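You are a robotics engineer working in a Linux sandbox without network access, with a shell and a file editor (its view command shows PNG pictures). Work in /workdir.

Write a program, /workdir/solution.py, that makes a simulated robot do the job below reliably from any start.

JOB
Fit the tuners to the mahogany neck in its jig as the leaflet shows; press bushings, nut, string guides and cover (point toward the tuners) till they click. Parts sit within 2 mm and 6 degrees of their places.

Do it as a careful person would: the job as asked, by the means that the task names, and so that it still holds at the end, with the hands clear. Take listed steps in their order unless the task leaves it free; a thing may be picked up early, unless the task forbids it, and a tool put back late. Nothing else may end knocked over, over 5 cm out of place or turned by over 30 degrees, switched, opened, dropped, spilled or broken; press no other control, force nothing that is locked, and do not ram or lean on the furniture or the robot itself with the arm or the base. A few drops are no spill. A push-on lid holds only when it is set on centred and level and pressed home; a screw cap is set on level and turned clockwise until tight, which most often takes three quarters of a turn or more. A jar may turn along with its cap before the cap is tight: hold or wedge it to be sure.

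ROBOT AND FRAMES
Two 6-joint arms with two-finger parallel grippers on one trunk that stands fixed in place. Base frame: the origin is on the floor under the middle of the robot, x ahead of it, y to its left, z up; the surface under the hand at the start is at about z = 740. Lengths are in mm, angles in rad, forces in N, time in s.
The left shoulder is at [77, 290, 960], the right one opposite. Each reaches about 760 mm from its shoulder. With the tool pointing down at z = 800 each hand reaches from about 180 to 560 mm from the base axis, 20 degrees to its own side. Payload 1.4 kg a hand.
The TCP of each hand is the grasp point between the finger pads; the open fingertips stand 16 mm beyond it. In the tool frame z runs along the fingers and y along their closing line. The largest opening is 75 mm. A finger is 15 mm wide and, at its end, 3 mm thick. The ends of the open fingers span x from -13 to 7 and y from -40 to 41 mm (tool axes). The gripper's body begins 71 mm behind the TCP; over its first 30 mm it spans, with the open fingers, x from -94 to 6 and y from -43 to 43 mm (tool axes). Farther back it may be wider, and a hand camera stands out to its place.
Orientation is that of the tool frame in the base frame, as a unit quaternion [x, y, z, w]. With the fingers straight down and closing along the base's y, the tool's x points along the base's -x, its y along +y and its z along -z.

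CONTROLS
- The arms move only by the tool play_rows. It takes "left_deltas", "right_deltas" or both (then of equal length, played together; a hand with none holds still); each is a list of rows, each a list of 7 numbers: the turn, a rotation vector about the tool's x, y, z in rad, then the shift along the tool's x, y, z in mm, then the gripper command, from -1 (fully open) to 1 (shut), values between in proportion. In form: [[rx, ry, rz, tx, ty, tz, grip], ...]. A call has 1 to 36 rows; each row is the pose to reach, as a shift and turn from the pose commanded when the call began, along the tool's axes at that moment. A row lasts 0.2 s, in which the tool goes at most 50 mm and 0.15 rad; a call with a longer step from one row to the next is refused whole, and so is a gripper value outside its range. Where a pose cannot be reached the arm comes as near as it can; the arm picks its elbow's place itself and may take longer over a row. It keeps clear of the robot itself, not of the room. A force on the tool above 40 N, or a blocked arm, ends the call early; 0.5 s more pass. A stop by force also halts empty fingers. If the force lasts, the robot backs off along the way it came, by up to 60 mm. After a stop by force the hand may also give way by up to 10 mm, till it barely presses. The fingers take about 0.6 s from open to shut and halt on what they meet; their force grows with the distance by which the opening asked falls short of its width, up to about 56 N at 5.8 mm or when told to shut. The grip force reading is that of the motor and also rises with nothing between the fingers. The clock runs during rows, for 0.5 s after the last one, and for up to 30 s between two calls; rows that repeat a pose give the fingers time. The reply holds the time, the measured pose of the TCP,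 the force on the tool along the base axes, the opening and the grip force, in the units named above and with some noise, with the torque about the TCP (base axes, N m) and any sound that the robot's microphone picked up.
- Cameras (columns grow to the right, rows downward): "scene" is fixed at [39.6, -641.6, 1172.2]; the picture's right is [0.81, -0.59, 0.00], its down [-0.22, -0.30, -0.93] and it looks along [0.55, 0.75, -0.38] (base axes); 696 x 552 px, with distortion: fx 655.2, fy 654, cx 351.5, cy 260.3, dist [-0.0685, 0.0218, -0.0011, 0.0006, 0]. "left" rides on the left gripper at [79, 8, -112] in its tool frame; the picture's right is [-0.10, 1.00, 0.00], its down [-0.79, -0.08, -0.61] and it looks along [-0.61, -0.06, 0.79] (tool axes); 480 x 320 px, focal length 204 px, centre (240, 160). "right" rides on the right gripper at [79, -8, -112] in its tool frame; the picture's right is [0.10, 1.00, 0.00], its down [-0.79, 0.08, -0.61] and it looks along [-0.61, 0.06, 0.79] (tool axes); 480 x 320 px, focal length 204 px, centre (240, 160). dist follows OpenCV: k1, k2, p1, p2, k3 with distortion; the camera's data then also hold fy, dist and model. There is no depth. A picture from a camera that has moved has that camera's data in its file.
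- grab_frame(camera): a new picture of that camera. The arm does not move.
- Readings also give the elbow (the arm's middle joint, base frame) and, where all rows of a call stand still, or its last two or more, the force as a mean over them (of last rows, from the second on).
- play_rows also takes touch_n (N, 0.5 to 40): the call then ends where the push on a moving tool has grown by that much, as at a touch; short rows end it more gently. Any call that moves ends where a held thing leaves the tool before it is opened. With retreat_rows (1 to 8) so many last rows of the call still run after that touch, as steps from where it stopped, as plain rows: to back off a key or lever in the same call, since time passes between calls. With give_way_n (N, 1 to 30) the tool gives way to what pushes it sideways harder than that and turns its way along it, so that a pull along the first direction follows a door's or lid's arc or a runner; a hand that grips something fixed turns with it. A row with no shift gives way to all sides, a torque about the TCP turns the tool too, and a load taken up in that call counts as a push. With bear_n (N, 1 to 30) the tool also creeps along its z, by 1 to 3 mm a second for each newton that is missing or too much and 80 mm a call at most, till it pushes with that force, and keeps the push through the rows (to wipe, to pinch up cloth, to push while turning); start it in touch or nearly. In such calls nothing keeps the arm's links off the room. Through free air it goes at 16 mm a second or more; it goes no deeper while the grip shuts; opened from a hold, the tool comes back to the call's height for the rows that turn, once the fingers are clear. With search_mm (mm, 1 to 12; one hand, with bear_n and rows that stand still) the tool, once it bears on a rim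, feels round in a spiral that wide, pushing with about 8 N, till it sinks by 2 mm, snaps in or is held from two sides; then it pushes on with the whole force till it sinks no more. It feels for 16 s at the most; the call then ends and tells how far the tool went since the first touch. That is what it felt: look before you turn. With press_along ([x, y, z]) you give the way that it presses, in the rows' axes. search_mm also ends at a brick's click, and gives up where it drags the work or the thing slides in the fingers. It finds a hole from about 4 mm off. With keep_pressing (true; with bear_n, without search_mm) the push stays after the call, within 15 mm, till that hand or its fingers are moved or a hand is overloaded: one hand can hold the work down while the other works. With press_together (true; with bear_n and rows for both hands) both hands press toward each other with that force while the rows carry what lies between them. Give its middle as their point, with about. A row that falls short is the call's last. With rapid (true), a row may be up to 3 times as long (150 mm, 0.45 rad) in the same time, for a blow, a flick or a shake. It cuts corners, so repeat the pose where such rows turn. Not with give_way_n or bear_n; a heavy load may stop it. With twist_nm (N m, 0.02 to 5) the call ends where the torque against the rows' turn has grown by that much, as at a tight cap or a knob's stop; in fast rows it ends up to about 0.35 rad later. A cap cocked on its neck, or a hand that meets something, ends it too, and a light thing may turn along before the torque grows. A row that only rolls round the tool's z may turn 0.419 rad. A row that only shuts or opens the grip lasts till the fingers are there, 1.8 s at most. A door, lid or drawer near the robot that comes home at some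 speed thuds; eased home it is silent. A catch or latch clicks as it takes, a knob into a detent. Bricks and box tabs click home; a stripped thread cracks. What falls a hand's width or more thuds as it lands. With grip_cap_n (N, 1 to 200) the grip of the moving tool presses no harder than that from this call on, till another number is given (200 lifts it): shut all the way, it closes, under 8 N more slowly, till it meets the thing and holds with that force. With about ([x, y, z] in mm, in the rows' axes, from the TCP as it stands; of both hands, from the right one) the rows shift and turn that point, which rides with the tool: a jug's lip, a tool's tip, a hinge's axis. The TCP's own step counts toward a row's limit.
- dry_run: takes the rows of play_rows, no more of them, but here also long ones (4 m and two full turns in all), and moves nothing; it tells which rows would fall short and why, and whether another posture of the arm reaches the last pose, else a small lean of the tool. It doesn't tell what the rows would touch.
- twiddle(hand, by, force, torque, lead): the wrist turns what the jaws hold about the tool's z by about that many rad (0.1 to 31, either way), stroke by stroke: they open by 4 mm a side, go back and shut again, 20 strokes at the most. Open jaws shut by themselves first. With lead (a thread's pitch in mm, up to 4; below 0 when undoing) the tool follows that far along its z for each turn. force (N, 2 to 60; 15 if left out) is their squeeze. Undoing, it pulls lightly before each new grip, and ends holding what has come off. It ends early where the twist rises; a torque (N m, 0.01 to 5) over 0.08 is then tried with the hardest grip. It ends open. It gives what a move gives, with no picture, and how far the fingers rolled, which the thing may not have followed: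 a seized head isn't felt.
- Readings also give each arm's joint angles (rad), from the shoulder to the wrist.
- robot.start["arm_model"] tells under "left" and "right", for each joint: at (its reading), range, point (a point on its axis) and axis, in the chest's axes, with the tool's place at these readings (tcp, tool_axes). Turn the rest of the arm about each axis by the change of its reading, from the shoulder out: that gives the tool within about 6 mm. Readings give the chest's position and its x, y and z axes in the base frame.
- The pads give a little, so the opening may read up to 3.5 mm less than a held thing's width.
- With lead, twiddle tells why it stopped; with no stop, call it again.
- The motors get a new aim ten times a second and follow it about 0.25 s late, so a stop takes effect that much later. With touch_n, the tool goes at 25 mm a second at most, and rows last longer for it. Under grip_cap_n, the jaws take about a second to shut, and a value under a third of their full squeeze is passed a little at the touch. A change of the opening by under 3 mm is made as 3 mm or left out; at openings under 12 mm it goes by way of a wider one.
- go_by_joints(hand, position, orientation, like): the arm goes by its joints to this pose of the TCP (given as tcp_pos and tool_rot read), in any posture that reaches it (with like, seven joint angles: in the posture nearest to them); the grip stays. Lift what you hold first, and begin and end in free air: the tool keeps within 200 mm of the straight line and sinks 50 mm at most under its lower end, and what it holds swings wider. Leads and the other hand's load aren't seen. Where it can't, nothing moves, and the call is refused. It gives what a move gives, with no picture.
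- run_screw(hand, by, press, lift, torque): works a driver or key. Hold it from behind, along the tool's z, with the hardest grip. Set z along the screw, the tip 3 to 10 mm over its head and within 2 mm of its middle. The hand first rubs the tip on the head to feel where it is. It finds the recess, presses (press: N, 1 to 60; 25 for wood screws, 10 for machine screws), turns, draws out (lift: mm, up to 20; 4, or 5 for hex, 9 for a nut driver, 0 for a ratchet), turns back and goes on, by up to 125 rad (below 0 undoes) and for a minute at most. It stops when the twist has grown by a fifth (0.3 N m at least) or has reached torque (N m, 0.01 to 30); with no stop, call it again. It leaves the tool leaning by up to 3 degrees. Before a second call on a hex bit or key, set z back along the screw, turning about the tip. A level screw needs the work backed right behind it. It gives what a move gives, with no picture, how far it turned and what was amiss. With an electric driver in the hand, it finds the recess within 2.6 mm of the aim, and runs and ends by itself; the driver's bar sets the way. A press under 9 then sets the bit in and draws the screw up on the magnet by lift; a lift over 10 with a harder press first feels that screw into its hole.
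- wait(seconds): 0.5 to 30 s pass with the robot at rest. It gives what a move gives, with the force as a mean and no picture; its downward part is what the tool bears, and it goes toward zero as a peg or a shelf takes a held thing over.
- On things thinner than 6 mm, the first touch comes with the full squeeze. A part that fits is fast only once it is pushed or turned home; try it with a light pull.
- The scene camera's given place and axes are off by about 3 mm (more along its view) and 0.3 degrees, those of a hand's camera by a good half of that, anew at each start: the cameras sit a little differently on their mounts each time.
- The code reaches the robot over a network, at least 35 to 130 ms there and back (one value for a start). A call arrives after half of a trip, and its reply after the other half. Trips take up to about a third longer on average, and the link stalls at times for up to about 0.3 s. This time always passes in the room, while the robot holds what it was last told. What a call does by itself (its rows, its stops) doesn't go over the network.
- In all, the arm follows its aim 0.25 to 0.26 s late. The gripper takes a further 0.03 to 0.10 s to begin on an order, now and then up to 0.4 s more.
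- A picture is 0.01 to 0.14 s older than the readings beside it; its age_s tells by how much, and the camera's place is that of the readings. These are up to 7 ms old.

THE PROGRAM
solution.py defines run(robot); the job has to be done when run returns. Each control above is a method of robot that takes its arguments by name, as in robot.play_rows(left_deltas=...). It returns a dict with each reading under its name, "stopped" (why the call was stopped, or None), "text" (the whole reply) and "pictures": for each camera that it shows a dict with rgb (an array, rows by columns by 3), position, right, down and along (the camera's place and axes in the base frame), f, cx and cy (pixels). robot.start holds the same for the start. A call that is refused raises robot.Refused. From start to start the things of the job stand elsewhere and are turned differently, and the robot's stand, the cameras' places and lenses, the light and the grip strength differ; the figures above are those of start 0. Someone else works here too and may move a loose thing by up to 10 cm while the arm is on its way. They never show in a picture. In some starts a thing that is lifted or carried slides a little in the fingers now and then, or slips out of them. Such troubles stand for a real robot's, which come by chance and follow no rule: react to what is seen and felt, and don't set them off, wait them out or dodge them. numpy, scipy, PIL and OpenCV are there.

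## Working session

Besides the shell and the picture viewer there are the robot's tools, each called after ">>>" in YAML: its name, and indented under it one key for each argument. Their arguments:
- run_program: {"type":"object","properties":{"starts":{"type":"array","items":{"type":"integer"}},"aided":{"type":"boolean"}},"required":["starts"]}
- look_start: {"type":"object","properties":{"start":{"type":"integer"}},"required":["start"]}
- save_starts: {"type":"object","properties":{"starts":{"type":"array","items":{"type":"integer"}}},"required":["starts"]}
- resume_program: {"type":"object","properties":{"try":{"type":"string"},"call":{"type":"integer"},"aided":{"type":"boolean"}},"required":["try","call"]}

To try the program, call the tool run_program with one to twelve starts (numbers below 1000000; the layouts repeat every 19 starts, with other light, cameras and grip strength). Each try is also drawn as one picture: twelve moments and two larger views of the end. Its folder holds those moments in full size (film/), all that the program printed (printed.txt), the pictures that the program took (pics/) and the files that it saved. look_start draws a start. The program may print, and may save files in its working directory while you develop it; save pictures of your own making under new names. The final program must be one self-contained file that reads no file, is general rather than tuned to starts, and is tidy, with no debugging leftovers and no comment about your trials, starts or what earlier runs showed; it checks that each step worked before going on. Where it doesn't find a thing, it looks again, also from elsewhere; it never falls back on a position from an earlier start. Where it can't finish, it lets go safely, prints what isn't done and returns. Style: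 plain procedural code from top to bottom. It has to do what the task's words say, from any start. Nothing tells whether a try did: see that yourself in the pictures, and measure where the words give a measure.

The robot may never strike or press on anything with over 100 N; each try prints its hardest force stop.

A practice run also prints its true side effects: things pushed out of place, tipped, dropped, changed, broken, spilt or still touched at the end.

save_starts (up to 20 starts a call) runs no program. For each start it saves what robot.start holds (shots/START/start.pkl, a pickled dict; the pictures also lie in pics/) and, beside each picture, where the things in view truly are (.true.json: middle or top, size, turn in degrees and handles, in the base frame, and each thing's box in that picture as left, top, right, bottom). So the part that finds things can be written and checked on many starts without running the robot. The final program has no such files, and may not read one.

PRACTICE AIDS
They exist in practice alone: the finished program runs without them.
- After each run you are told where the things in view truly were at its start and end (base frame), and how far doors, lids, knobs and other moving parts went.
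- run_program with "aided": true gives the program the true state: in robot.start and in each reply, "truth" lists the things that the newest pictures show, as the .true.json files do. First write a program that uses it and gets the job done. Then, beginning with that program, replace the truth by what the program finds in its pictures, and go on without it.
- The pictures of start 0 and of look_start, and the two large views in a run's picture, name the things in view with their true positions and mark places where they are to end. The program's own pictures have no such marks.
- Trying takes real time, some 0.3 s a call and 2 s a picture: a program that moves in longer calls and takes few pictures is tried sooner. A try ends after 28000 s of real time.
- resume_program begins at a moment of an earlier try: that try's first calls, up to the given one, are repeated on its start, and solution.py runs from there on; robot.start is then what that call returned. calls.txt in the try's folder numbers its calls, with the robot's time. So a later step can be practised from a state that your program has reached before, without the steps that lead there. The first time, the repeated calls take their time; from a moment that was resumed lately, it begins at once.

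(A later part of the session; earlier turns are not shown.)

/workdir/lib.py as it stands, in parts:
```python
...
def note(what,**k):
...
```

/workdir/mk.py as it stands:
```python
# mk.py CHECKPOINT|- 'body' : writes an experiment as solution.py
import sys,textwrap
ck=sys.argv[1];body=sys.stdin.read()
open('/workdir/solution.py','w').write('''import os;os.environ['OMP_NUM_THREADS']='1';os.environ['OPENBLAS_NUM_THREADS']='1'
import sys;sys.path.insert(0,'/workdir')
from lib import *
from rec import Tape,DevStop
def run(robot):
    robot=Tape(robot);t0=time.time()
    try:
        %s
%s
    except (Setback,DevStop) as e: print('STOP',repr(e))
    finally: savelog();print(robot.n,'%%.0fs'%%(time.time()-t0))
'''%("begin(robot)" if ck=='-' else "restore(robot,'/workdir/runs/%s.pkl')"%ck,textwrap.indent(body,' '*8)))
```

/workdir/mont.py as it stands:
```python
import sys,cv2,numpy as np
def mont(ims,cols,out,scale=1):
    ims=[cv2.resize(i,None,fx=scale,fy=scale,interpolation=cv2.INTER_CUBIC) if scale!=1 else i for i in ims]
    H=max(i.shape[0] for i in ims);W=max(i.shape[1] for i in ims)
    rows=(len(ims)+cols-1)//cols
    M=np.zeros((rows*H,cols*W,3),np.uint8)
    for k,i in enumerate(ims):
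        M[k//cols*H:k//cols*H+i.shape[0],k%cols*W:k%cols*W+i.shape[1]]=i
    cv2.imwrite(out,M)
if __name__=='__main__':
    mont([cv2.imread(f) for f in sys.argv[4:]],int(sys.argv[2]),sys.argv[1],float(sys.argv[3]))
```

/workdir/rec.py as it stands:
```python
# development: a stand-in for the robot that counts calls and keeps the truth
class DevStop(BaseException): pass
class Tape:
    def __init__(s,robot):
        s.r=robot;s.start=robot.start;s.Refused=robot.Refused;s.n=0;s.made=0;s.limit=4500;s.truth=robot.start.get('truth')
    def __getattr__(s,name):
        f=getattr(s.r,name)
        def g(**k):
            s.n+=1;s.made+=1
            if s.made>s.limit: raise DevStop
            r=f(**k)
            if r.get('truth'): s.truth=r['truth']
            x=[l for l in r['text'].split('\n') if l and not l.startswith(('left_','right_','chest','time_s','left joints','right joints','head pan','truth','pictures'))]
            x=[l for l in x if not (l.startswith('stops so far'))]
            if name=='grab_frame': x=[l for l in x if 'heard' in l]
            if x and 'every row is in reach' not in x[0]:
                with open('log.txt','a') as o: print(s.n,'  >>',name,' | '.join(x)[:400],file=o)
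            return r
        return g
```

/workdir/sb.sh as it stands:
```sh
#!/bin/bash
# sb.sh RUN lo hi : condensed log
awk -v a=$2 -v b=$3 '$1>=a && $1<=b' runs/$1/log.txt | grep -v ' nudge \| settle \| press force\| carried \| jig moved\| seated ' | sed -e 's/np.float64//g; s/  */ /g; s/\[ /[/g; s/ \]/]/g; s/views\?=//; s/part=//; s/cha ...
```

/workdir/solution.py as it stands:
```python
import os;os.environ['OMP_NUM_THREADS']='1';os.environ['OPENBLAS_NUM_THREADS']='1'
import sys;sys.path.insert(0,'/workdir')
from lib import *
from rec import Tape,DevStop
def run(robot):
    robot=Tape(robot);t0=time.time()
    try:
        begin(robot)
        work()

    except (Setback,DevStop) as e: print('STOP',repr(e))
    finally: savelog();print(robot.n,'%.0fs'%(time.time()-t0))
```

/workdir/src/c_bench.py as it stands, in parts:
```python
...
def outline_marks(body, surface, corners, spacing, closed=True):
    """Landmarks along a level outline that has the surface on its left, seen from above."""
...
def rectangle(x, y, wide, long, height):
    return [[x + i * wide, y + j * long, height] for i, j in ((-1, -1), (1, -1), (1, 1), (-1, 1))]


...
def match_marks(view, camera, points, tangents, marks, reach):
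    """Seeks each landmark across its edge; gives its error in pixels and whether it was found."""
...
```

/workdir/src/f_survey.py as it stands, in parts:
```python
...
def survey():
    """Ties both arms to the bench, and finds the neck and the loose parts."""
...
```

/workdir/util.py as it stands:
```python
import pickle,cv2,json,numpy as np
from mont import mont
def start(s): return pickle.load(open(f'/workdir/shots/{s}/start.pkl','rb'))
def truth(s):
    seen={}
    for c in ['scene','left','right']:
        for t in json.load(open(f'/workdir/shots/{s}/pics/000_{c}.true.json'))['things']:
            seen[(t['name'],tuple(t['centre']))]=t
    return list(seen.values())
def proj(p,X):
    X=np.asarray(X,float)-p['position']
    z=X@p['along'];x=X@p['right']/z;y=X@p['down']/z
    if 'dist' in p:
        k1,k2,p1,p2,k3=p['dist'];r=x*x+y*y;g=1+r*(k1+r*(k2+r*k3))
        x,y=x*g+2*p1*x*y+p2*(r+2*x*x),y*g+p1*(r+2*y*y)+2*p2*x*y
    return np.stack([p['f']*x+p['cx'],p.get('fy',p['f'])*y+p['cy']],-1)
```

```bash
cd /workdir && sed -n 1,67p src/c_bench.py; sed -n 88,135p src/b_views.py; python - <<'E'
import cv2,numpy as np,glob
F=sorted(glob.glob('runs/060_start17/pics/*_right.png'))[:6]
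ims=[cv2.imread(f) for f in F]
cv2.imwrite('v/a.png',np.vstack([np.hstack(ims[:3]),np.hstack(ims[3:])]))
E
head -30 runs/060_start17/calls.txt | cut -c1-100
```

```text
# ---------------------------------------------------------------- the bench and its landmarks

TABLE, TABLE_FRONT = 740.0, -210.0
# Slabs as (body, centre x, centre y, half width, half length, top).
SLABS = {"jig": ("jig", 0, 239.2, 52, 316.3, 754), "nest": ("jig", 0, 0, 35.8, 62.1, 765),
         "cork": ("jig", 0, 518, 36, 26, 770), "strip": ("strip", 0, 0, 24, 260, 749),
         "board": ("board", 0, 0, 130, 75, 749)}
# Surfaces whose edges are landmarks: the colour channel that falls across the edge, the least and
# greatest tone (red, blue, brightness) just inside it, and whether only its far edges will do.
SURFACES = {"jig": (1, 0, 0, 0.25, -9, -0.1, 9, -0.03, 9, 0), "nest": (-1, 0, 1, -9, 0.35, -9, 9, 9, 9, 0),
            "cork": (1, 0, 0, 0.45, -9, -0.4, 9, 9, 9, 0), "strip": (1, 0, 0, 0.36, -9, -0.8, 9, 9, 0.45, 0),
            "board": (1, 0, 0, 0.36, -9, -0.8, 9, 9, 0.45, 0), "mahogany": (1, 0, 0, 0.6, -9, -1.1, 9, 9, 0.3, 0),
            "fret": (1, 0, 0, 0.15, -0.2, -0.3, 0.7, 0.4, 9, 0), "rosewood": (0, -1, 0, 0.2, -0.05, -1.7, 0.9, 0.6, -0.3, 1)}

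# The neck's frame has its origin under the headstock, midway between the middle post holes.
HEAD_TOP, FINGERBOARD_TOP, NECK_BALANCE, NECK_END = 14.0, 26.0, 255.0, 545.2
POSTS = [(x, y) for y in (-40, 0, 40) for x in (21, -21)]
GUIDE_HOLES = [(19, 70.2), (-19, 70.2)]
CAVITY = (4.0, 63, 85)  # half width, from, to
NUT_EDGE = 105.9
HEAD_SIDE = [(0, -72.2), (38.7, -61), (37.2, -20), (36.7, 20), (36.5, 50), (35, 62), (32.5, 73), (28.7, 83), (24, 93)]


def outline_marks(body, surface, corners, spacing, closed=True):
    """Landmarks along a level outline that has the surface on its left, seen from above."""
    corners, rows = np.array(corners, float), []
    for start, end in zip(corners, np.roll(corners, -1, 0) if closed else corners[1:]):
        count = max(round(length(end - start) / spacing), 1)
        for share in (np.arange(count) + 0.5) / count:
            rows.append(np.r_[start + share * (end - start), unit(end - start), SURFACES[surface],
                              list(BODY_STATE).index(body)])
    return np.array(rows)


def rectangle(x, y, wide, long, height):
    return [[x + i * wide, y + j * long, height] for i, j in ((-1, -1), (1, -1), (1, 1), (-1, 1))]


def circle(x, y, radius, height, count):
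    angles, reach = np.arange(count) * 2 * np.pi / count, radius / np.cos(np.pi / count)
    return np.c_[x + reach * np.cos(angles), y + reach * np.sin(angles), np.full(count, height)]


def bench_marks():
    return np.vstack([outline_marks(body, name, rectangle(*slab), 4 if name == "nest" else 6)
                      for name, (body, *slab) in SLABS.items()])


def neck_half_width(y):
    return 21.5 + (y - NUT_EDGE) * 6 / (NECK_END - NUT_EDGE)


def neck_marks():
    side = [(x, y, HEAD_TOP) for x, y in HEAD_SIDE]
    holes = [circle(x, y, 4.8, HEAD_TOP, 12) for x, y in POSTS] + [circle(x, y, 2.25, HEAD_TOP, 8) for x, y in GUIDE_HOLES]
    holes.append(rectangle(0, (CAVITY[1] + CAVITY[2]) / 2, CAVITY[0], (CAVITY[2] - CAVITY[1]) / 2, HEAD_TOP))
    frets = NUT_EDGE + 610 * (1 - 2 ** (-np.arange(22) / 12))
    marks = [outline_marks("neck", "mahogany", [(-x, y, z) for x, y, z in side[:0:-1]] + side, 5, False)]
    marks += [outline_marks("neck", "mahogany", hole[::-1], 3) for hole in holes]
    marks += [outline_marks("neck", "fret", [(-15 * k, y - 1.3 * k, FINGERBOARD_TOP + 0.6), (15 * k, y - 1.3 * k, FINGERBOARD_TOP + 0.6)], 8, False)
              for y in frets[1:] for k in (1, -1)]
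    marks += [outline_marks("neck", "fret", circle(0, frets[n - 1:n + 1].mean(), 3.5, FINGERBOARD_TOP, 8), 9) for n in (3, 5, 7, 9, 15, 17, 19)]
    marks.append(outline_marks("neck", "rosewood", [(k * neck_half_width(y), y, FINGERBOARD_TOP) for k, y in (
        (1, NUT_EDGE), (1, NECK_END), (-1, NECK_END), (-1, NUT_EDGE))], 7, False))
    return np.vstack(marks)
    mask = cv2.dilate(mask, cv2.getStructuringElement(cv2.MORPH_ELLIPSE, (5, 5)))
    mask[[0, -1]] = mask[:, [0, -1]] = 1
    return mask


def snap(hand):
    """A picture from a hand's camera, with colours as log ratios against the green mat."""
    arm, picture = S.arm[hand], call("grab_frame", camera=hand)["pictures"][hand]
    given = pose(turn(turn_of(np.c_[picture["right"], picture["down"], picture["along"]])), picture["position"])
    arm.pictures += 1
    arm.mount = twisted(arm.mount, twist_between(arm.mount, inverse(arm.reading) @ given) / arm.pictures)
    arm.reading = given @ inverse(arm.mount)
    rgb = picture["rgb"].astype(np.float32)
    logs = np.log(rgb + 2)
    tone = np.dstack([logs[..., 0] - logs[..., 1], logs[..., 2] - logs[..., 1], logs[..., 1]])
    green = (tone[..., 0] < -0.17) & (tone[..., 1] < 0.0) & (rgb[..., 1] > 35)
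    if green.sum() > 2500 or arm.mat is None:
        arm.mat = np.median(tone[green] if green.any() else tone.reshape(-1, 3), 0)
    camera = true_camera(hand, arm.reading, arm.angles, arm.slack)
    return Record(hand=hand, rgb=rgb, tone=tone - arm.mat, mat=arm.mat, mask=robot_mask(hand, camera), camera=camera,
                  matches=0, neck_matches=0)


def fit_fingers(hand, shots):
    """Finds the tool's pose in the camera's frame from the fingers' outline at several openings."""
    arm, steps = S.arm[hand], np.arange(-8, 8.1, 0.5)
    points, tangents = np.concatenate([
        [np.linspace(start, end, count + 2)[1:-1], np.tile(unit(end - start), (count, 1))]
        for start, end, count in zip(FINGER_OUTLINE, FINGER_OUTLINE[1:], (8, 8, 1, 3, 7, 5))], 1)
    prior, twist = np.diag(1 / np.array([0.002] * 3 + [1.6] * 3) ** 2), np.zeros(6)
    for reach in (6, 4, 2.5, 1.5, 1.5):
        camera, normal, pull, count = twisted(arm.mount, twist), prior.copy(), -prior @ twist, 0
        for view, width in shots:
            for side in (1, -1):
                edge = (points + Y * width / 2) * [1, side, 1]
                pixels, normals, gain, _ = edge_geometry(camera, edge, tangents * [side, 1, side])
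                profile = sample(view.rgb.mean(2), pixels[:, None] + normals[:, None] * steps[:, None], cv2.INTER_CUBIC)
                rise = np.roll(profile, -1, 1) - np.roll(profile, 1, 1)
                error, merit = best_peaks(rise, rise * (abs(steps) < reach), steps)
                weight = (merit > 10) / (max(reach / 5, 0.25) ** 2 + error**2)
                slopes = -np.c_[np.cross(edge - camera[:3, 3], gain), gain]
                normal += slopes.T * weight @ slopes
                pull += slopes.T @ (weight * error)
                count += np.sum((merit > 10) & (abs(error) < 0.5))
        twist += np.linalg.solve(normal, pull)
    if count < 25 * len(shots):
        raise Setback(f"the {hand} fingers don't stand out in the picture")
    arm.tool_in_camera = inverse(twisted(arm.mount, twist))
1 9.6 s play_rows
2 11.4 s play_rows
3 11.5 s grab_frame
4 12.6 s play_rows
5 12.6 s grab_frame
6 13.7 s play_rows
7 13.8 s grab_frame
8 14.9 s play_rows
9 15.0 s grab_frame
10 16.2 s play_rows
11 16.2 s grab_frame
12 18.0 s play_rows
13 18.7 s play_rows
14 18.8 s grab_frame
15 19.6 s play_rows
16 21.2 s play_rows
17 22.0 s play_rows
18 22.1 s grab_frame
19 22.9 s play_rows
20 24.5 s play_rows
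21 25.2 s play_rows
22 25.3 s grab_frame
23 26.1 s play_rows
24 27.9 s play_rows
25 28.7 s play_rows
26 28.8 s grab_frame
27 29.6 s play_rows
28 31.1 s play_rows
29 31.8 s play_rows
30 31.9 s grab_frame
```

View /workdir/v/a.png

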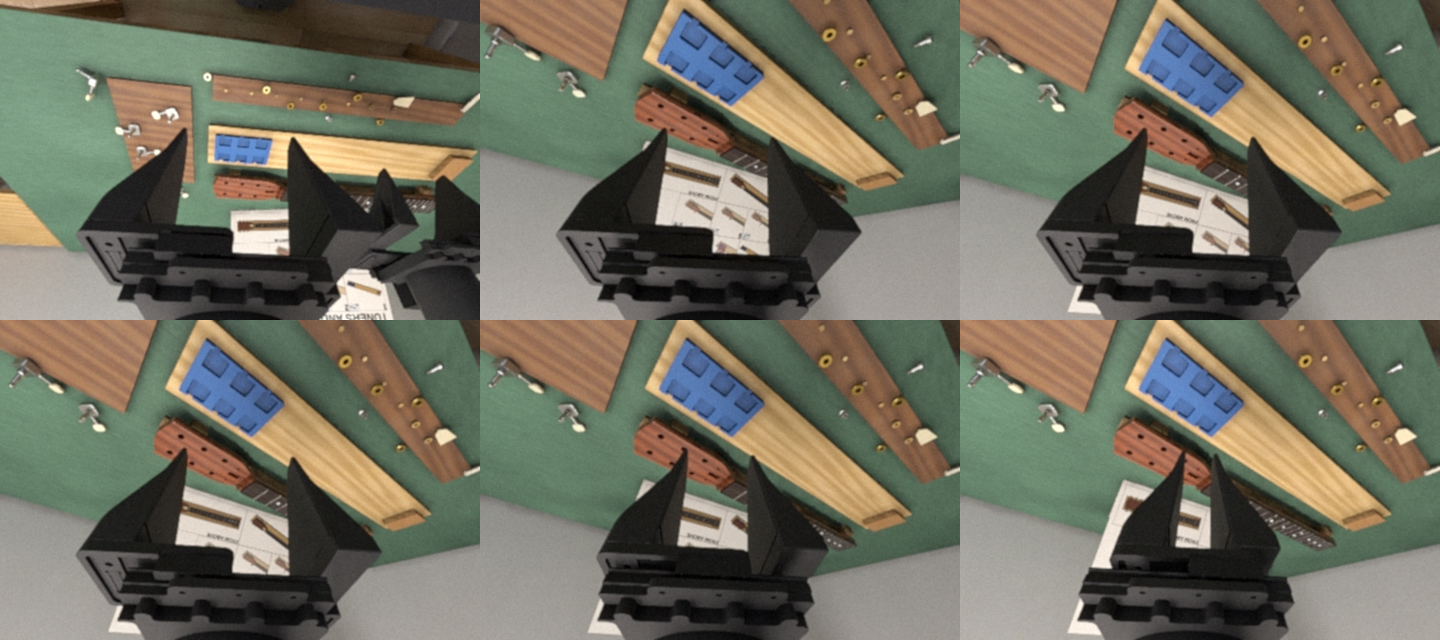

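```bash
cd /workdir && python - <<'E'
import cv2,numpy as np,glob
F=sorted(glob.glob('runs/060_start17/pics/*_left.png'))[1:7];print(F)
ims=[cv2.imread(f) for f in F]
cv2.imwrite('v/a.png',np.vstack([np.hstack(ims[:3]),np.hstack(ims[3:])]))
for im in ims[:2]:
    rgb=im[...,::-1].astype('f4');logs=np.log(rgb+2)
    tone=np.dstack([logs[...,0]-logs[...,1],logs[...,2]-logs[...,1],logs[...,1]])
    green=(tone[...,0]<-.17)&(tone[...,1]<0)&(rgb[...,1]>35);print(green.sum(),np.median(tone[green],0))
    g2=(tone[...,0]<-.17)&(tone[...,1]<.25)&(rgb[...,1]>35);print(g2.sum(),np.median(tone[g2],0))
    t=tone-np.median(tone[green],0);b=t[...,1]>.35;print(b.sum(),np.median(t[b],0))
E
```

```text
['runs/060_start17/pics/053_left.png', 'runs/060_start17/pics/056_left.png', 'runs/060_start17/pics/058_left.png', 'runs/060_start17/pics/060_left.png', 'runs/060_start17/pics/062_left.png', 'runs/060_start17/pics/065_left.png']
21954 [-0.1910553  -0.21425438  4.8121843 ]
21971 [-0.1910553  -0.21425438  4.8121843 ]
4698 [-0.11979389  0.5669658  -0.06725216]
25884 [-0.19478846 -0.21825361  4.634729  ]
25900 [-0.19478846 -0.21825361  4.634729  ]
6551 [-0.09945107  0.57395744 -0.08085203]
```

View /workdir/v/a.png

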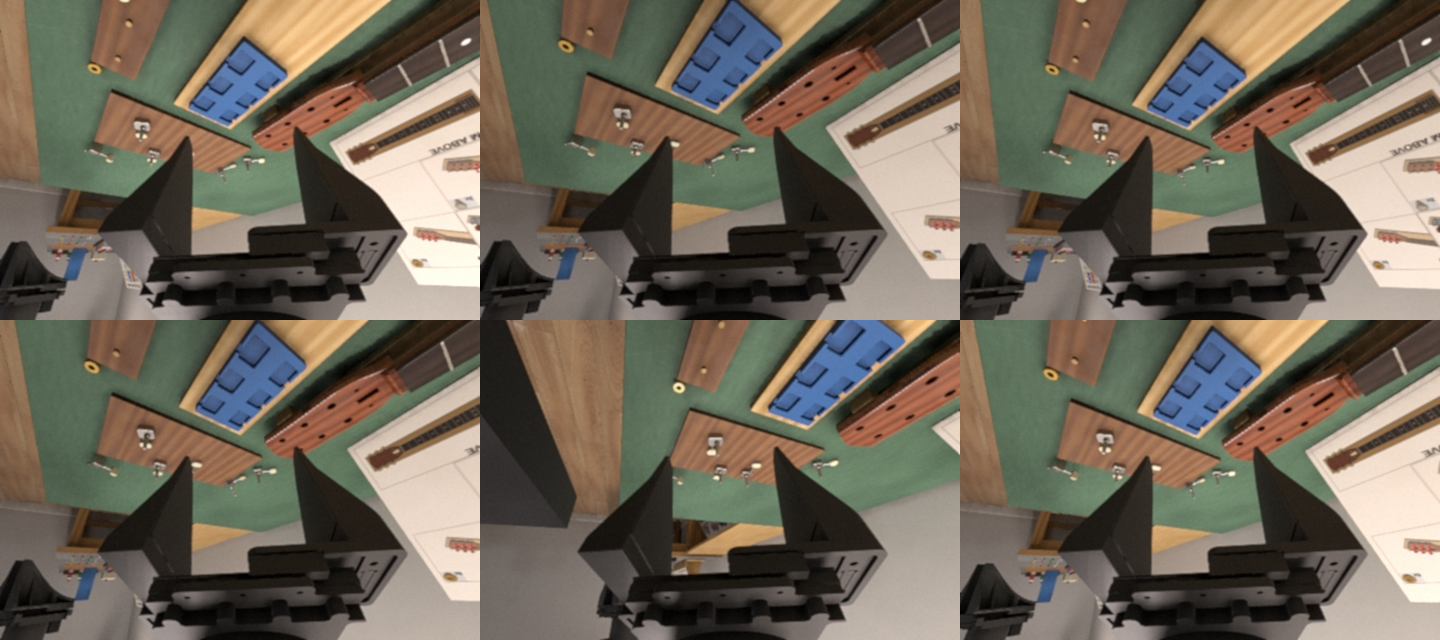

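```bash
cd /workdir && python mk.py - <<'E'
import lib
def sides(view):
    marks = outline_marks("jig", "nest", rectangle(*SLABS["nest"][1:]), 4)
    error, found = match_marks(view, view.camera, marks[:, :3], marks[:, 3:6], marks, np.full(len(marks), 3.0))
    r=[(np.mean((found & (abs(error) < 1))[marks[:, 3:6] @ way > 0.9]).round(2),np.median(error[marks[:, 3:6] @ way > 0.9]).round(1)) for way in (X, Y, -X, -Y)]
    print(view.hand,view.matches,*['%.2f/%.1f'%x for x in r]);note('nest',view=view)
    return sum(a>.35 for a,b in r)
lib.nest_sides_found=sides
survey()
print(S.origin,len(S.parts))
E
```

```text
(no output)
```

>>> run_program:
  starts: [17]
  aided: true

```text
start 17: the program ran to its end; ended at 68 s after 70 calls; force stops 0; side effects: none; picture: runs/061_start17/film.png
truly, at the start (base frame, mm): mahogany neck middle [559.0, 180.0, 777.0], turned -91.0 degrees; bass side tuner middle [374.0, -231.0, 767.0], turned -157.0 degrees; bass side tuner middle [472.0, -278.0, 767.0], turned 7.0 degrees; bass side tuner middle [614.0, -215.0, 758.0], turned -48.0 degrees; treble side tuner middle [327.0, -366.0, 753.0], turned 75.0 degrees; treble side tuner middle [417.0, -313.0, 767.0], turned -178.0 degrees; treble side tuner middle [591.0, -283.0, 762.0], turned -45.0 degrees; tuner bushing middle [296.0, 135.0, 753.0], turned -125.0 degrees; tuner bushing middle [346.0, 216.0, 744.0], turned -10.0 degrees; tuner bushing middle [327.0, 12.0, 753.0], turned -87.0 degrees; tuner bushing middle [321.0, 76.0, 753.0], turned -39.0 degrees; tuner bushing middle [293.0, -150.0, 744.0], turned 24.0 degrees; tuner bushing middle [301.0, -41.0, 753.0], turned 164.0 degrees; bone nut middle [281.0, 372.0, 749.0], turned 180.0 degrees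; truss rod cover middle [294.0, 225.0, 754.0], turned -87.0 degrees; string guide middle [351.0, 105.0, 748.0], turned -4.0 degrees
truly, at the end (base frame, mm): mahogany neck middle [559.0, 180.0, 777.0], turned -91.0 degrees; bass side tuner middle [374.0, -231.0, 767.0], turned -157.0 degrees; bass side tuner middle [472.0, -278.0, 767.0], turned 7.0 degrees; bass side tuner middle [614.0, -215.0, 758.0], turned -48.0 degrees; treble side tuner middle [327.0, -366.0, 753.0], turned 75.0 degrees; treble side tuner middle [417.0, -313.0, 767.0], turned -178.0 degrees; treble side tuner middle [591.0, -283.0, 762.0], turned -45.0 degrees; tuner bushing middle [346.0, 216.0, 744.0], turned -10.0 degrees; tuner bushing middle [327.0, 12.0, 753.0], turned -87.0 degrees; tuner bushing middle [293.0, -150.0, 744.0], turned 24.0 degrees; tuner bushing middle [301.0, -41.0, 753.0], turned 164.0 degrees; bone nut middle [281.0, 372.0, 749.0], turned 180.0 degrees; truss rod cover middle [294.0, 225.0, 754.0], turned -87.0 degrees; fittings board middle [312.0, 120.0, 748.0], turned -90.0 degrees; neck jig middle [442.0, 172.0, 755.0], turned -90.0 degrees; tuner board middle [445.0, -255.0, 744.0], turned -90.0 degrees
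right 384 1.00/0.0 0.81/-0.2 1.00/0.1 0.35/1.3
right 414 1.00/-0.1 0.81/-0.1 1.00/-0.0 0.84/0.6
left 230 1.00/0.1 0.77/-0.4 0.78/0.2 0.16/1.4
left 235 1.00/0.1 0.77/-0.4 0.89/0.2 0.16/1.5
left 229 1.00/0.1 0.77/-0.4 0.67/0.8 0.10/1.4
left 231 1.00/0.1 0.77/-0.3 0.83/0.1 0.10/1.3
left 234 1.00/0.1 0.77/-0.4 0.89/0.1 0.13/1.6
left 232 1.00/0.1 0.77/-0.3 0.78/0.2 0.06/1.5
STOP Setback("the nest wasn't found")
70 33s
```

```bash
cd /workdir && ./sb.sh 060_start2 900 3000 150 | grep -v " tap \| sink \|measure\|slots" | sed -n '/bushing 6/,$p' | cut -c1-150 | head -100
```

```text
1150 checkpoint name=bushing 6
1158 >> dry_run left hand would fall short: row 1, 2, 3, 4, 5, 6, 7 (row 1: the arm would meet the robot's body; short by 26.0 mm and 0.401 rad; anoth
1163 inspect m66/19,m100/38 <nut [-127.5 406.9 753.1] t93 c1.02 e0.66> found=<nut [-127.2 407.5 752.] t90 c1.06 e0.62>
1167 plan right width=43.00 direct=False cost=11.22
1173 before m66/0 <nut [-128.5 417.6 752.1] t90 c0.73 e0.63> ch=[0.2 0.3 -0.5 0.5 0.7 0.]
1177 shut miss=[0.4 0.4 -0.1 0.4 0.1 -0.4] width=41.90
1185 held m120/0 <nut [2.8 -156. 765.8] t5 c0.98 e0.81> ch=[13.8 -0. 0.3 0. 2. 4.3] slid=True other=((0.46), (0.81))
1185 setback the nut has slid in the fingers
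1192 held m93/0 <nut [4.8 -159.2 762.] t16 c0.98 e0.75> ch=[0. 0. 0.1 -0. 0.1 0.3]
1196 aside off=[1. 0. -0. 2.6 -0.4 3.3] <nut [2. -157.4 749.7] t16 c0.00 e0.00>
1230 inspect m241/5,m69/1 <nut [4.5 -157.8 753.] t15 c0.00 e1.00> found=<nut [4. -158.6 751.8] t90 c0.96 e0.60>
1232 plan right width=43.00 direct=False cost=14.19
1237 before m81/3 <nut [3.9 -158.6 751.8] t90 c0.59 e0.75> ch=[-0.4 0.1 -0. -0.2 -0. 0.]
1243 shut miss=[-0.3 0.1 0.3 -0.3 -0.6 -0.1] width=41.90
1250 held m32/0 <nut [58.5 -300.4 752.3] t81 c0.92 e0.64> ch=[-0.1 -0.2 0. -0.1 0. 0.1]
1253 aside off=[0.2 -0.2 0. -0.5 0.3 0.6] <nut [58.9 -300. 742.2] t81 c0.00 e0.00>
1265 inspect m150/6,m33/0 <nut [58.4 -299.7 742.8] t81 c0.00 e1.00> found=<nut [48.8 -300. 742.3] t90 c1.05 e0.60>
1267 plan right width=43.00 direct=False cost=13.46
1272 before m22/0 <nut [60.5 -299.7 742.4] t90 c1.08 e0.50> ch=[0.3 -0.5 -0.5 2.2 0.4 0.1]
1282 shut miss=[-0.2 -0.8 0.1 0.5 1.4 0.1] width=41.90
1289 held m115/0 <nut [1.7 -155.3 764.6] t1 c1.02 e0.78> ch=[7.3 0. -0.1 -0. 1.3 3.4] slid=True other=((0.51), (0.78))
1289 setback the nut has slid in the fingers
1295 held m30/0 <nut [57.9 -300.8 753.6] t71 c1.23 e0.34> ch=[-0.3 1. 0.1 0.1 0. -0.1]
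1298 aside off=[0.4 -0.1 -0. -0.8 -0.7 -0.5] <nut [58.8 -300. 742.1] t72 c0.00 e0.00>
1333 inspect m140/0,m30/0 <nut [57.9 -300.7 741.6] t72 c0.00 e1.00> found=<nut [49.9 -299.6 742.6] t90 c1.00 e0.52>
1335 plan right width=43.00 direct=False cost=11.52
1340 before m24/0 <nut [59.7 -299.3 742.6] t90 c1.09 e0.57> ch=[0.1 -0.3 -0.1 0.2 0.4 0.]
1345 shut miss=[0.3 -0.2 0.3 0.4 -0.4 -0.1] width=41.90
1353 held m45/0 <nut [9.8 -298.4 756.8] t6 c1.01 e0.83> ch=[6.8 -12. -0. 1.5 0.9 4.3] slid=True other=((0.46), (0.83))
1353 setback the nut has slid in the fingers
1359 held m26/0 <nut [14.7 -301.2 755.1] t73 c1.04 e0.74> ch=[0. -0.5 -0. 0. -0. -0.1]
1361 aside off=[0. -0.2 -0.2 -0.3 1.3 -0.5] <nut [14.8 -300. 742.1] t72 c0.00 e0.00>
1395 inspect m162/0,m41/0 <nut [14.4 -298.7 741.6] t72 c0.00 e1.00> found=<nut [10.4 -298.8 742.6] t90 c1.04 e0.68>
1397 plan right width=43.00 direct=False cost=11.48
1402 before m31/0 <nut [20.1 -298.7 742.7] t90 c1.07 e0.54> ch=[0. -0.3 -0.2 0.2 0.2 0.]
1409 shut miss=[-0.1 0.1 0. 0.5 0.4 -0.1] width=41.90
1416 held m120/0 <nut [0.8 -154.8 766.1] t6 c0.98 e0.83> ch=[14.2 -0.1 -0.3 -0. 1.9 4.5] slid=True other=((0.43), (0.83))
1416 setback the nut has slid in the fingers
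1422 held m23/0 <nut [58. -299.4 752.7] t72 c1.05 e0.63> ch=[0. 0.1 -0. -0.2 -0. -0.2]
1425 aside off=[-0.4 -0.1 -0.2 0.4 0.2 -0.3] <nut [58.8 -300. 742.1] t72 c0.00 e0.00>
1460 inspect m142/4,m30/0 <nut [59.1 -299.8 741.8] t72 c0.00 e1.00> found=<nut [54.4 -300. 742.8] t90 c1.01 e0.56>
1462 plan right width=43.00 direct=False cost=11.30
1467 before m23/0 <nut [63.7 -299.8 742.8] t90 c1.08 e0.51> ch=[0.2 -0.2 -0.5 -0.2 0.1 0.]
1471 shut miss=[0.2 -0.1 -0.1 0.5 -0.5 -0.5] width=41.90
1479 held m121/0 <nut [2.2 -153.3 764.3] t6 c0.98 e0.83> ch=[14.2 -0.1 0.2 -0. 2.4 4.5] slid=True other=((0.45), (0.83))
1479 setback the nut has slid in the fingers
1485 held m25/0 <nut [57.6 -300.3 753.1] t72 c1.05 e0.69> ch=[-0.1 -0.3 0. -0. -0. -0.1]
1487 aside off=[0.3 -0.3 -0.1 -0.7 0.2 -0.8] <nut [58.8 -300. 742.1] t72 c0.00 e0.00>
1522 inspect m143/1,m30/0 <nut [58. -299.8 741.3] t72 c0.00 e1.00> found=<nut [53.7 -300.2 742.6] t90 c1.02 e0.57>
1524 plan right width=43.00 direct=False cost=11.42
1529 before m23/0 <nut [63.3 -300.4 742.6] t90 c1.08 e0.50> ch=[0.1 -0.3 -0.3 0.1 -0.2 0.]
1535 shut miss=[0.3 -0.5 0. -0.1 0.1 -0.3] width=41.90
1543 held m113/0 <nut [3.5 -156.1 762.6] t5 c0.99 e0.82> ch=[13.3 -0. 0.4 -0. 1.8 4.1] slid=True other=((0.46), (0.82))
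1543 setback the nut has slid in the fingers
1549 held m99/0 <nut [0.9 -157.4 761.3] t16 c0.96 e0.78> ch=[0.2 -0. -0. 0. 0.1 0.3]
1552 aside off=[0.1 0.2 -0.1 -0.6 0.3 4.3] <nut [2. -157.4 749.7] t16 c0.00 e0.00>
1587 inspect m227/4,m65/0 <nut [1.4 -157.1 754.] t16 c0.00 e1.00> found=<nut [1.3 -158.3 751.9] t90 c0.94 e0.63>
1589 plan right width=43.00 direct=False cost=14.04
1594 before m81/2 <nut [0.9 -158.1 752.] t90 c0.58 e0.72> ch=[-0.4 0.1 0.1 -0.4 0.1 0.]
1601 shut miss=[-0.4 -0.1 0.2 0. -0. -0.3] width=41.90
1608 held m127/12 <nut [-46.8 -156.1 761.4] t16 c1.17 e0.70> ch=[-0.1 -0. -0. 0. -0. 0.3]
1612 aside off=[0.4 0.7 -0.2 -0.4 0.3 2.5] <nut [-45.3 -157.2 749.6] t16 c0.00 e0.00>
1624 inspect m207/14,m63/0 <nut [-45.7 -156.9 752.1] t15 c0.00 e1.00> found=<nut [-46.9 -157.9 749.5] t3 c0.55 e0.45>
1653 plan right width=4.50 direct=True cost=1.39
1658 before m184/25 <nut [-45.4 -156.8 749.5] t3 c0.82 e0.62> ch=[-0. -0. 0.2 1.5 1.1 0.]
1662 shut miss=[-0.4 -0.3 0.2 1.8 0.4 0.6] width=3.90
1669 held m201/123 <nut [2.5 105.7 803.2] t0 c-0.52 e0.57> ch=[-0.1 0. -0.3 0.4 0.3 0.4]
1675 slide landed=2.76 off=[-1. -2.1 2.8] swing=[0.6 -0.4 -0.]
1676 slide landed=2.76 off=[0.3 -0.2 2.9] swing=[0.6 -0.6 -0.1]
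1677 slide landed=2.76 off=[-0.2 -0. 0.8] swing=[0.5 -0.5 0.]
1689 pressplan hand=right cost=-0.50 yaw=90 pitch=5
1696 touch <nut [1.7 105.2 792.6] t1 c0.00 e1.00> miss=[0.7 0.5 -0.5]
1698 >> play_rows heard: snap
1701 checkpoint name=the nut
1708 >> play_rows right hand out of reach, approached as far as the arm can: row 13 (row 13: the arm would meet the robot's body; short by 1.0 mm and 
1709 >> play_rows right hand out of reach, approached as far as the arm can: row 1 (row 1: the arm would meet the robot's body; short by 1.0 mm and 0.
1710 >> play_rows right hand out of reach, approached as far as the arm can: row 2 (row 2: the arm would meet the robot's body; short by 1.0 mm and 0.
1712 inspect m186/31,m137/56 <cover [-164.9 358.5 744.1] t31 c0.80 e0.38> found=<cover [-162.7 360. 742.6] t39 c0.82 e0.63>
1712 plan move=None
1716 >> dry_run left hand would fall short: row 10 (row 10: the arm would meet the robot's body; short by 10.0 mm and 0.0 rad; no clear posture reache
1718 >> dry_run right hand would fall short: row 11 (row 11: the arm would meet the robot's body; short by 6.0 mm and 0.0 rad; no clear posture reache
1720 >> dry_run left hand would fall short: row 5, 6, 7, 8, 9, 10 (row 5: the arm would meet the robot's body; short by 6.0 mm and 0.017 rad; no clear
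1722 >> dry_run left hand would fall short: row 10 (row 10: the arm would meet the robot's body; short by 11.0 mm and 0.0 rad; no clear posture reache
1724 >> dry_run right hand would fall short: row 8, 9, 10 (row 8: the arm would meet the robot's body; short by 4.0 mm and 0.0 rad; no clear posture r
1724 setback no arm gets at the cover
1757 inspect m208/43,m134/51 <cover [-162.7 360. 742.6] t39 c0.82 e0.63> found=<cover [-162.8 359.3 742.7] t39 c0.84 e0.59>
1757 plan move=None
1759 drag cost=23.07 hand=right way=[-11. -19.1 0.] <cover [-162.8 359.3 742.7] t39 c0.84 e0.59>
1774 >> play_rows right hand out of reach, approached as far as the arm can: row 3 (row 3: the arm would meet the robot's body; short by 4.0 mm and 0.
1782 >> dry_run right hand would fall short: row 3, 4 (row 3: the arm would meet the robot's body; short by 14.0 mm and 0.646 rad; another posture of 
1787 inspect m181/22,m237/47 <cover [-170.5 345.9 742.7] t39 c0.84 e0.59> found=<cover [-175.4 353.9 749.7] t51 c0.47 e0.34>
1787 plan move=None
1789 drag cost=63.25 hand=right way=[-0. -36. 0.] <cover [-175.4 353.9 749.7] t51 c0.47 e0.34>
1792 >> play_rows right hand out of reach, approached as far as the arm can: row 1 (row 1: the arm would meet the robot's body; short by 7.0 mm and 0.
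1793 >> play_rows right hand out of reach, approached as far as the arm can: row 1 (row 1: the arm would meet the robot's body; short by 19.0 mm and 0
1793 setback the right hand didn't get to its place
1825 inspect m257/97,m71/0 <cover [-175.4 353.9 749.7] t51 c0.47 e0.34> found=<cover [-175.5 354.3 740.4] t0 c0.42 e0.33>
1827 >> dry_run right hand would fall short: row 1, 2, 3, 4, 5, 6, 7, 8, 9, 10 (row 1: the arm would meet the robot's body; short by 14.0 mm and 0.419
1831 >> dry_run left hand would fall short: row 5, 6, 7, 8, 9 (row 5: the arm would meet the robot's body; short by 13.0 mm and 0.035 rad; another pos
1833 >> dry_run right hand would fall short: row 5, 6, 7, 8, 9, 10 (row 5: the arm would meet the robot's body; short by 10.0 mm and 0.017 rad; anothe
```

```bash
cd /workdir && ls && wc -l src/*.py
```

```text
__pycache__
ba0.py
ba1.py
ba2.pkl
ba2.py
ba3.pkl
ba3.py
body48.pkl
build.py
crops.py
dev.py
dims.py
ed.py
exp_body.txt
exp_tuner.py
fing.py
fnd.py
km.pkl
km.py
km2.py
lib.py
mk.py
mon.txt
mont.py
nk.py
o1.txt
o2.txt
pics
plot.py
rec.py
runs
sb.sh
shots
show.py
simarm.py
solution.py
src
src_bak_044
src_bak_047
src_bak_051
src_bak_056
src_bak_059
start0
t.py
t10.py
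t11.py
t12.py
t13.py
t14.py
t15.py
t16.py
t17.py
t18.py
t19.py
t2.py
t20.py
t21.py
t22.py
t23.py
t24.py
t25.py
t26.py
t27.py
t28.py
t29.py
t3.py
t30.py
t31.py
t32.py
t33.pkl
t33.py
t34.py
t4.py
t5.py
t6.py
t7.py
t8.py
t8h.py
t9.py
util.py
v
   231 src/a_base.py
   135 src/b_views.py
   203 src/c_bench.py
   478 src/d_parts.py
   327 src/e_motion.py
   157 src/f_survey.py
   292 src/g_plan.py
   412 src/h_handle.py
    46 src/i_job.py
   182 src/j_neck.py
   127 src/k_fit.py
   104 src/z_run.py
  2694 total
```

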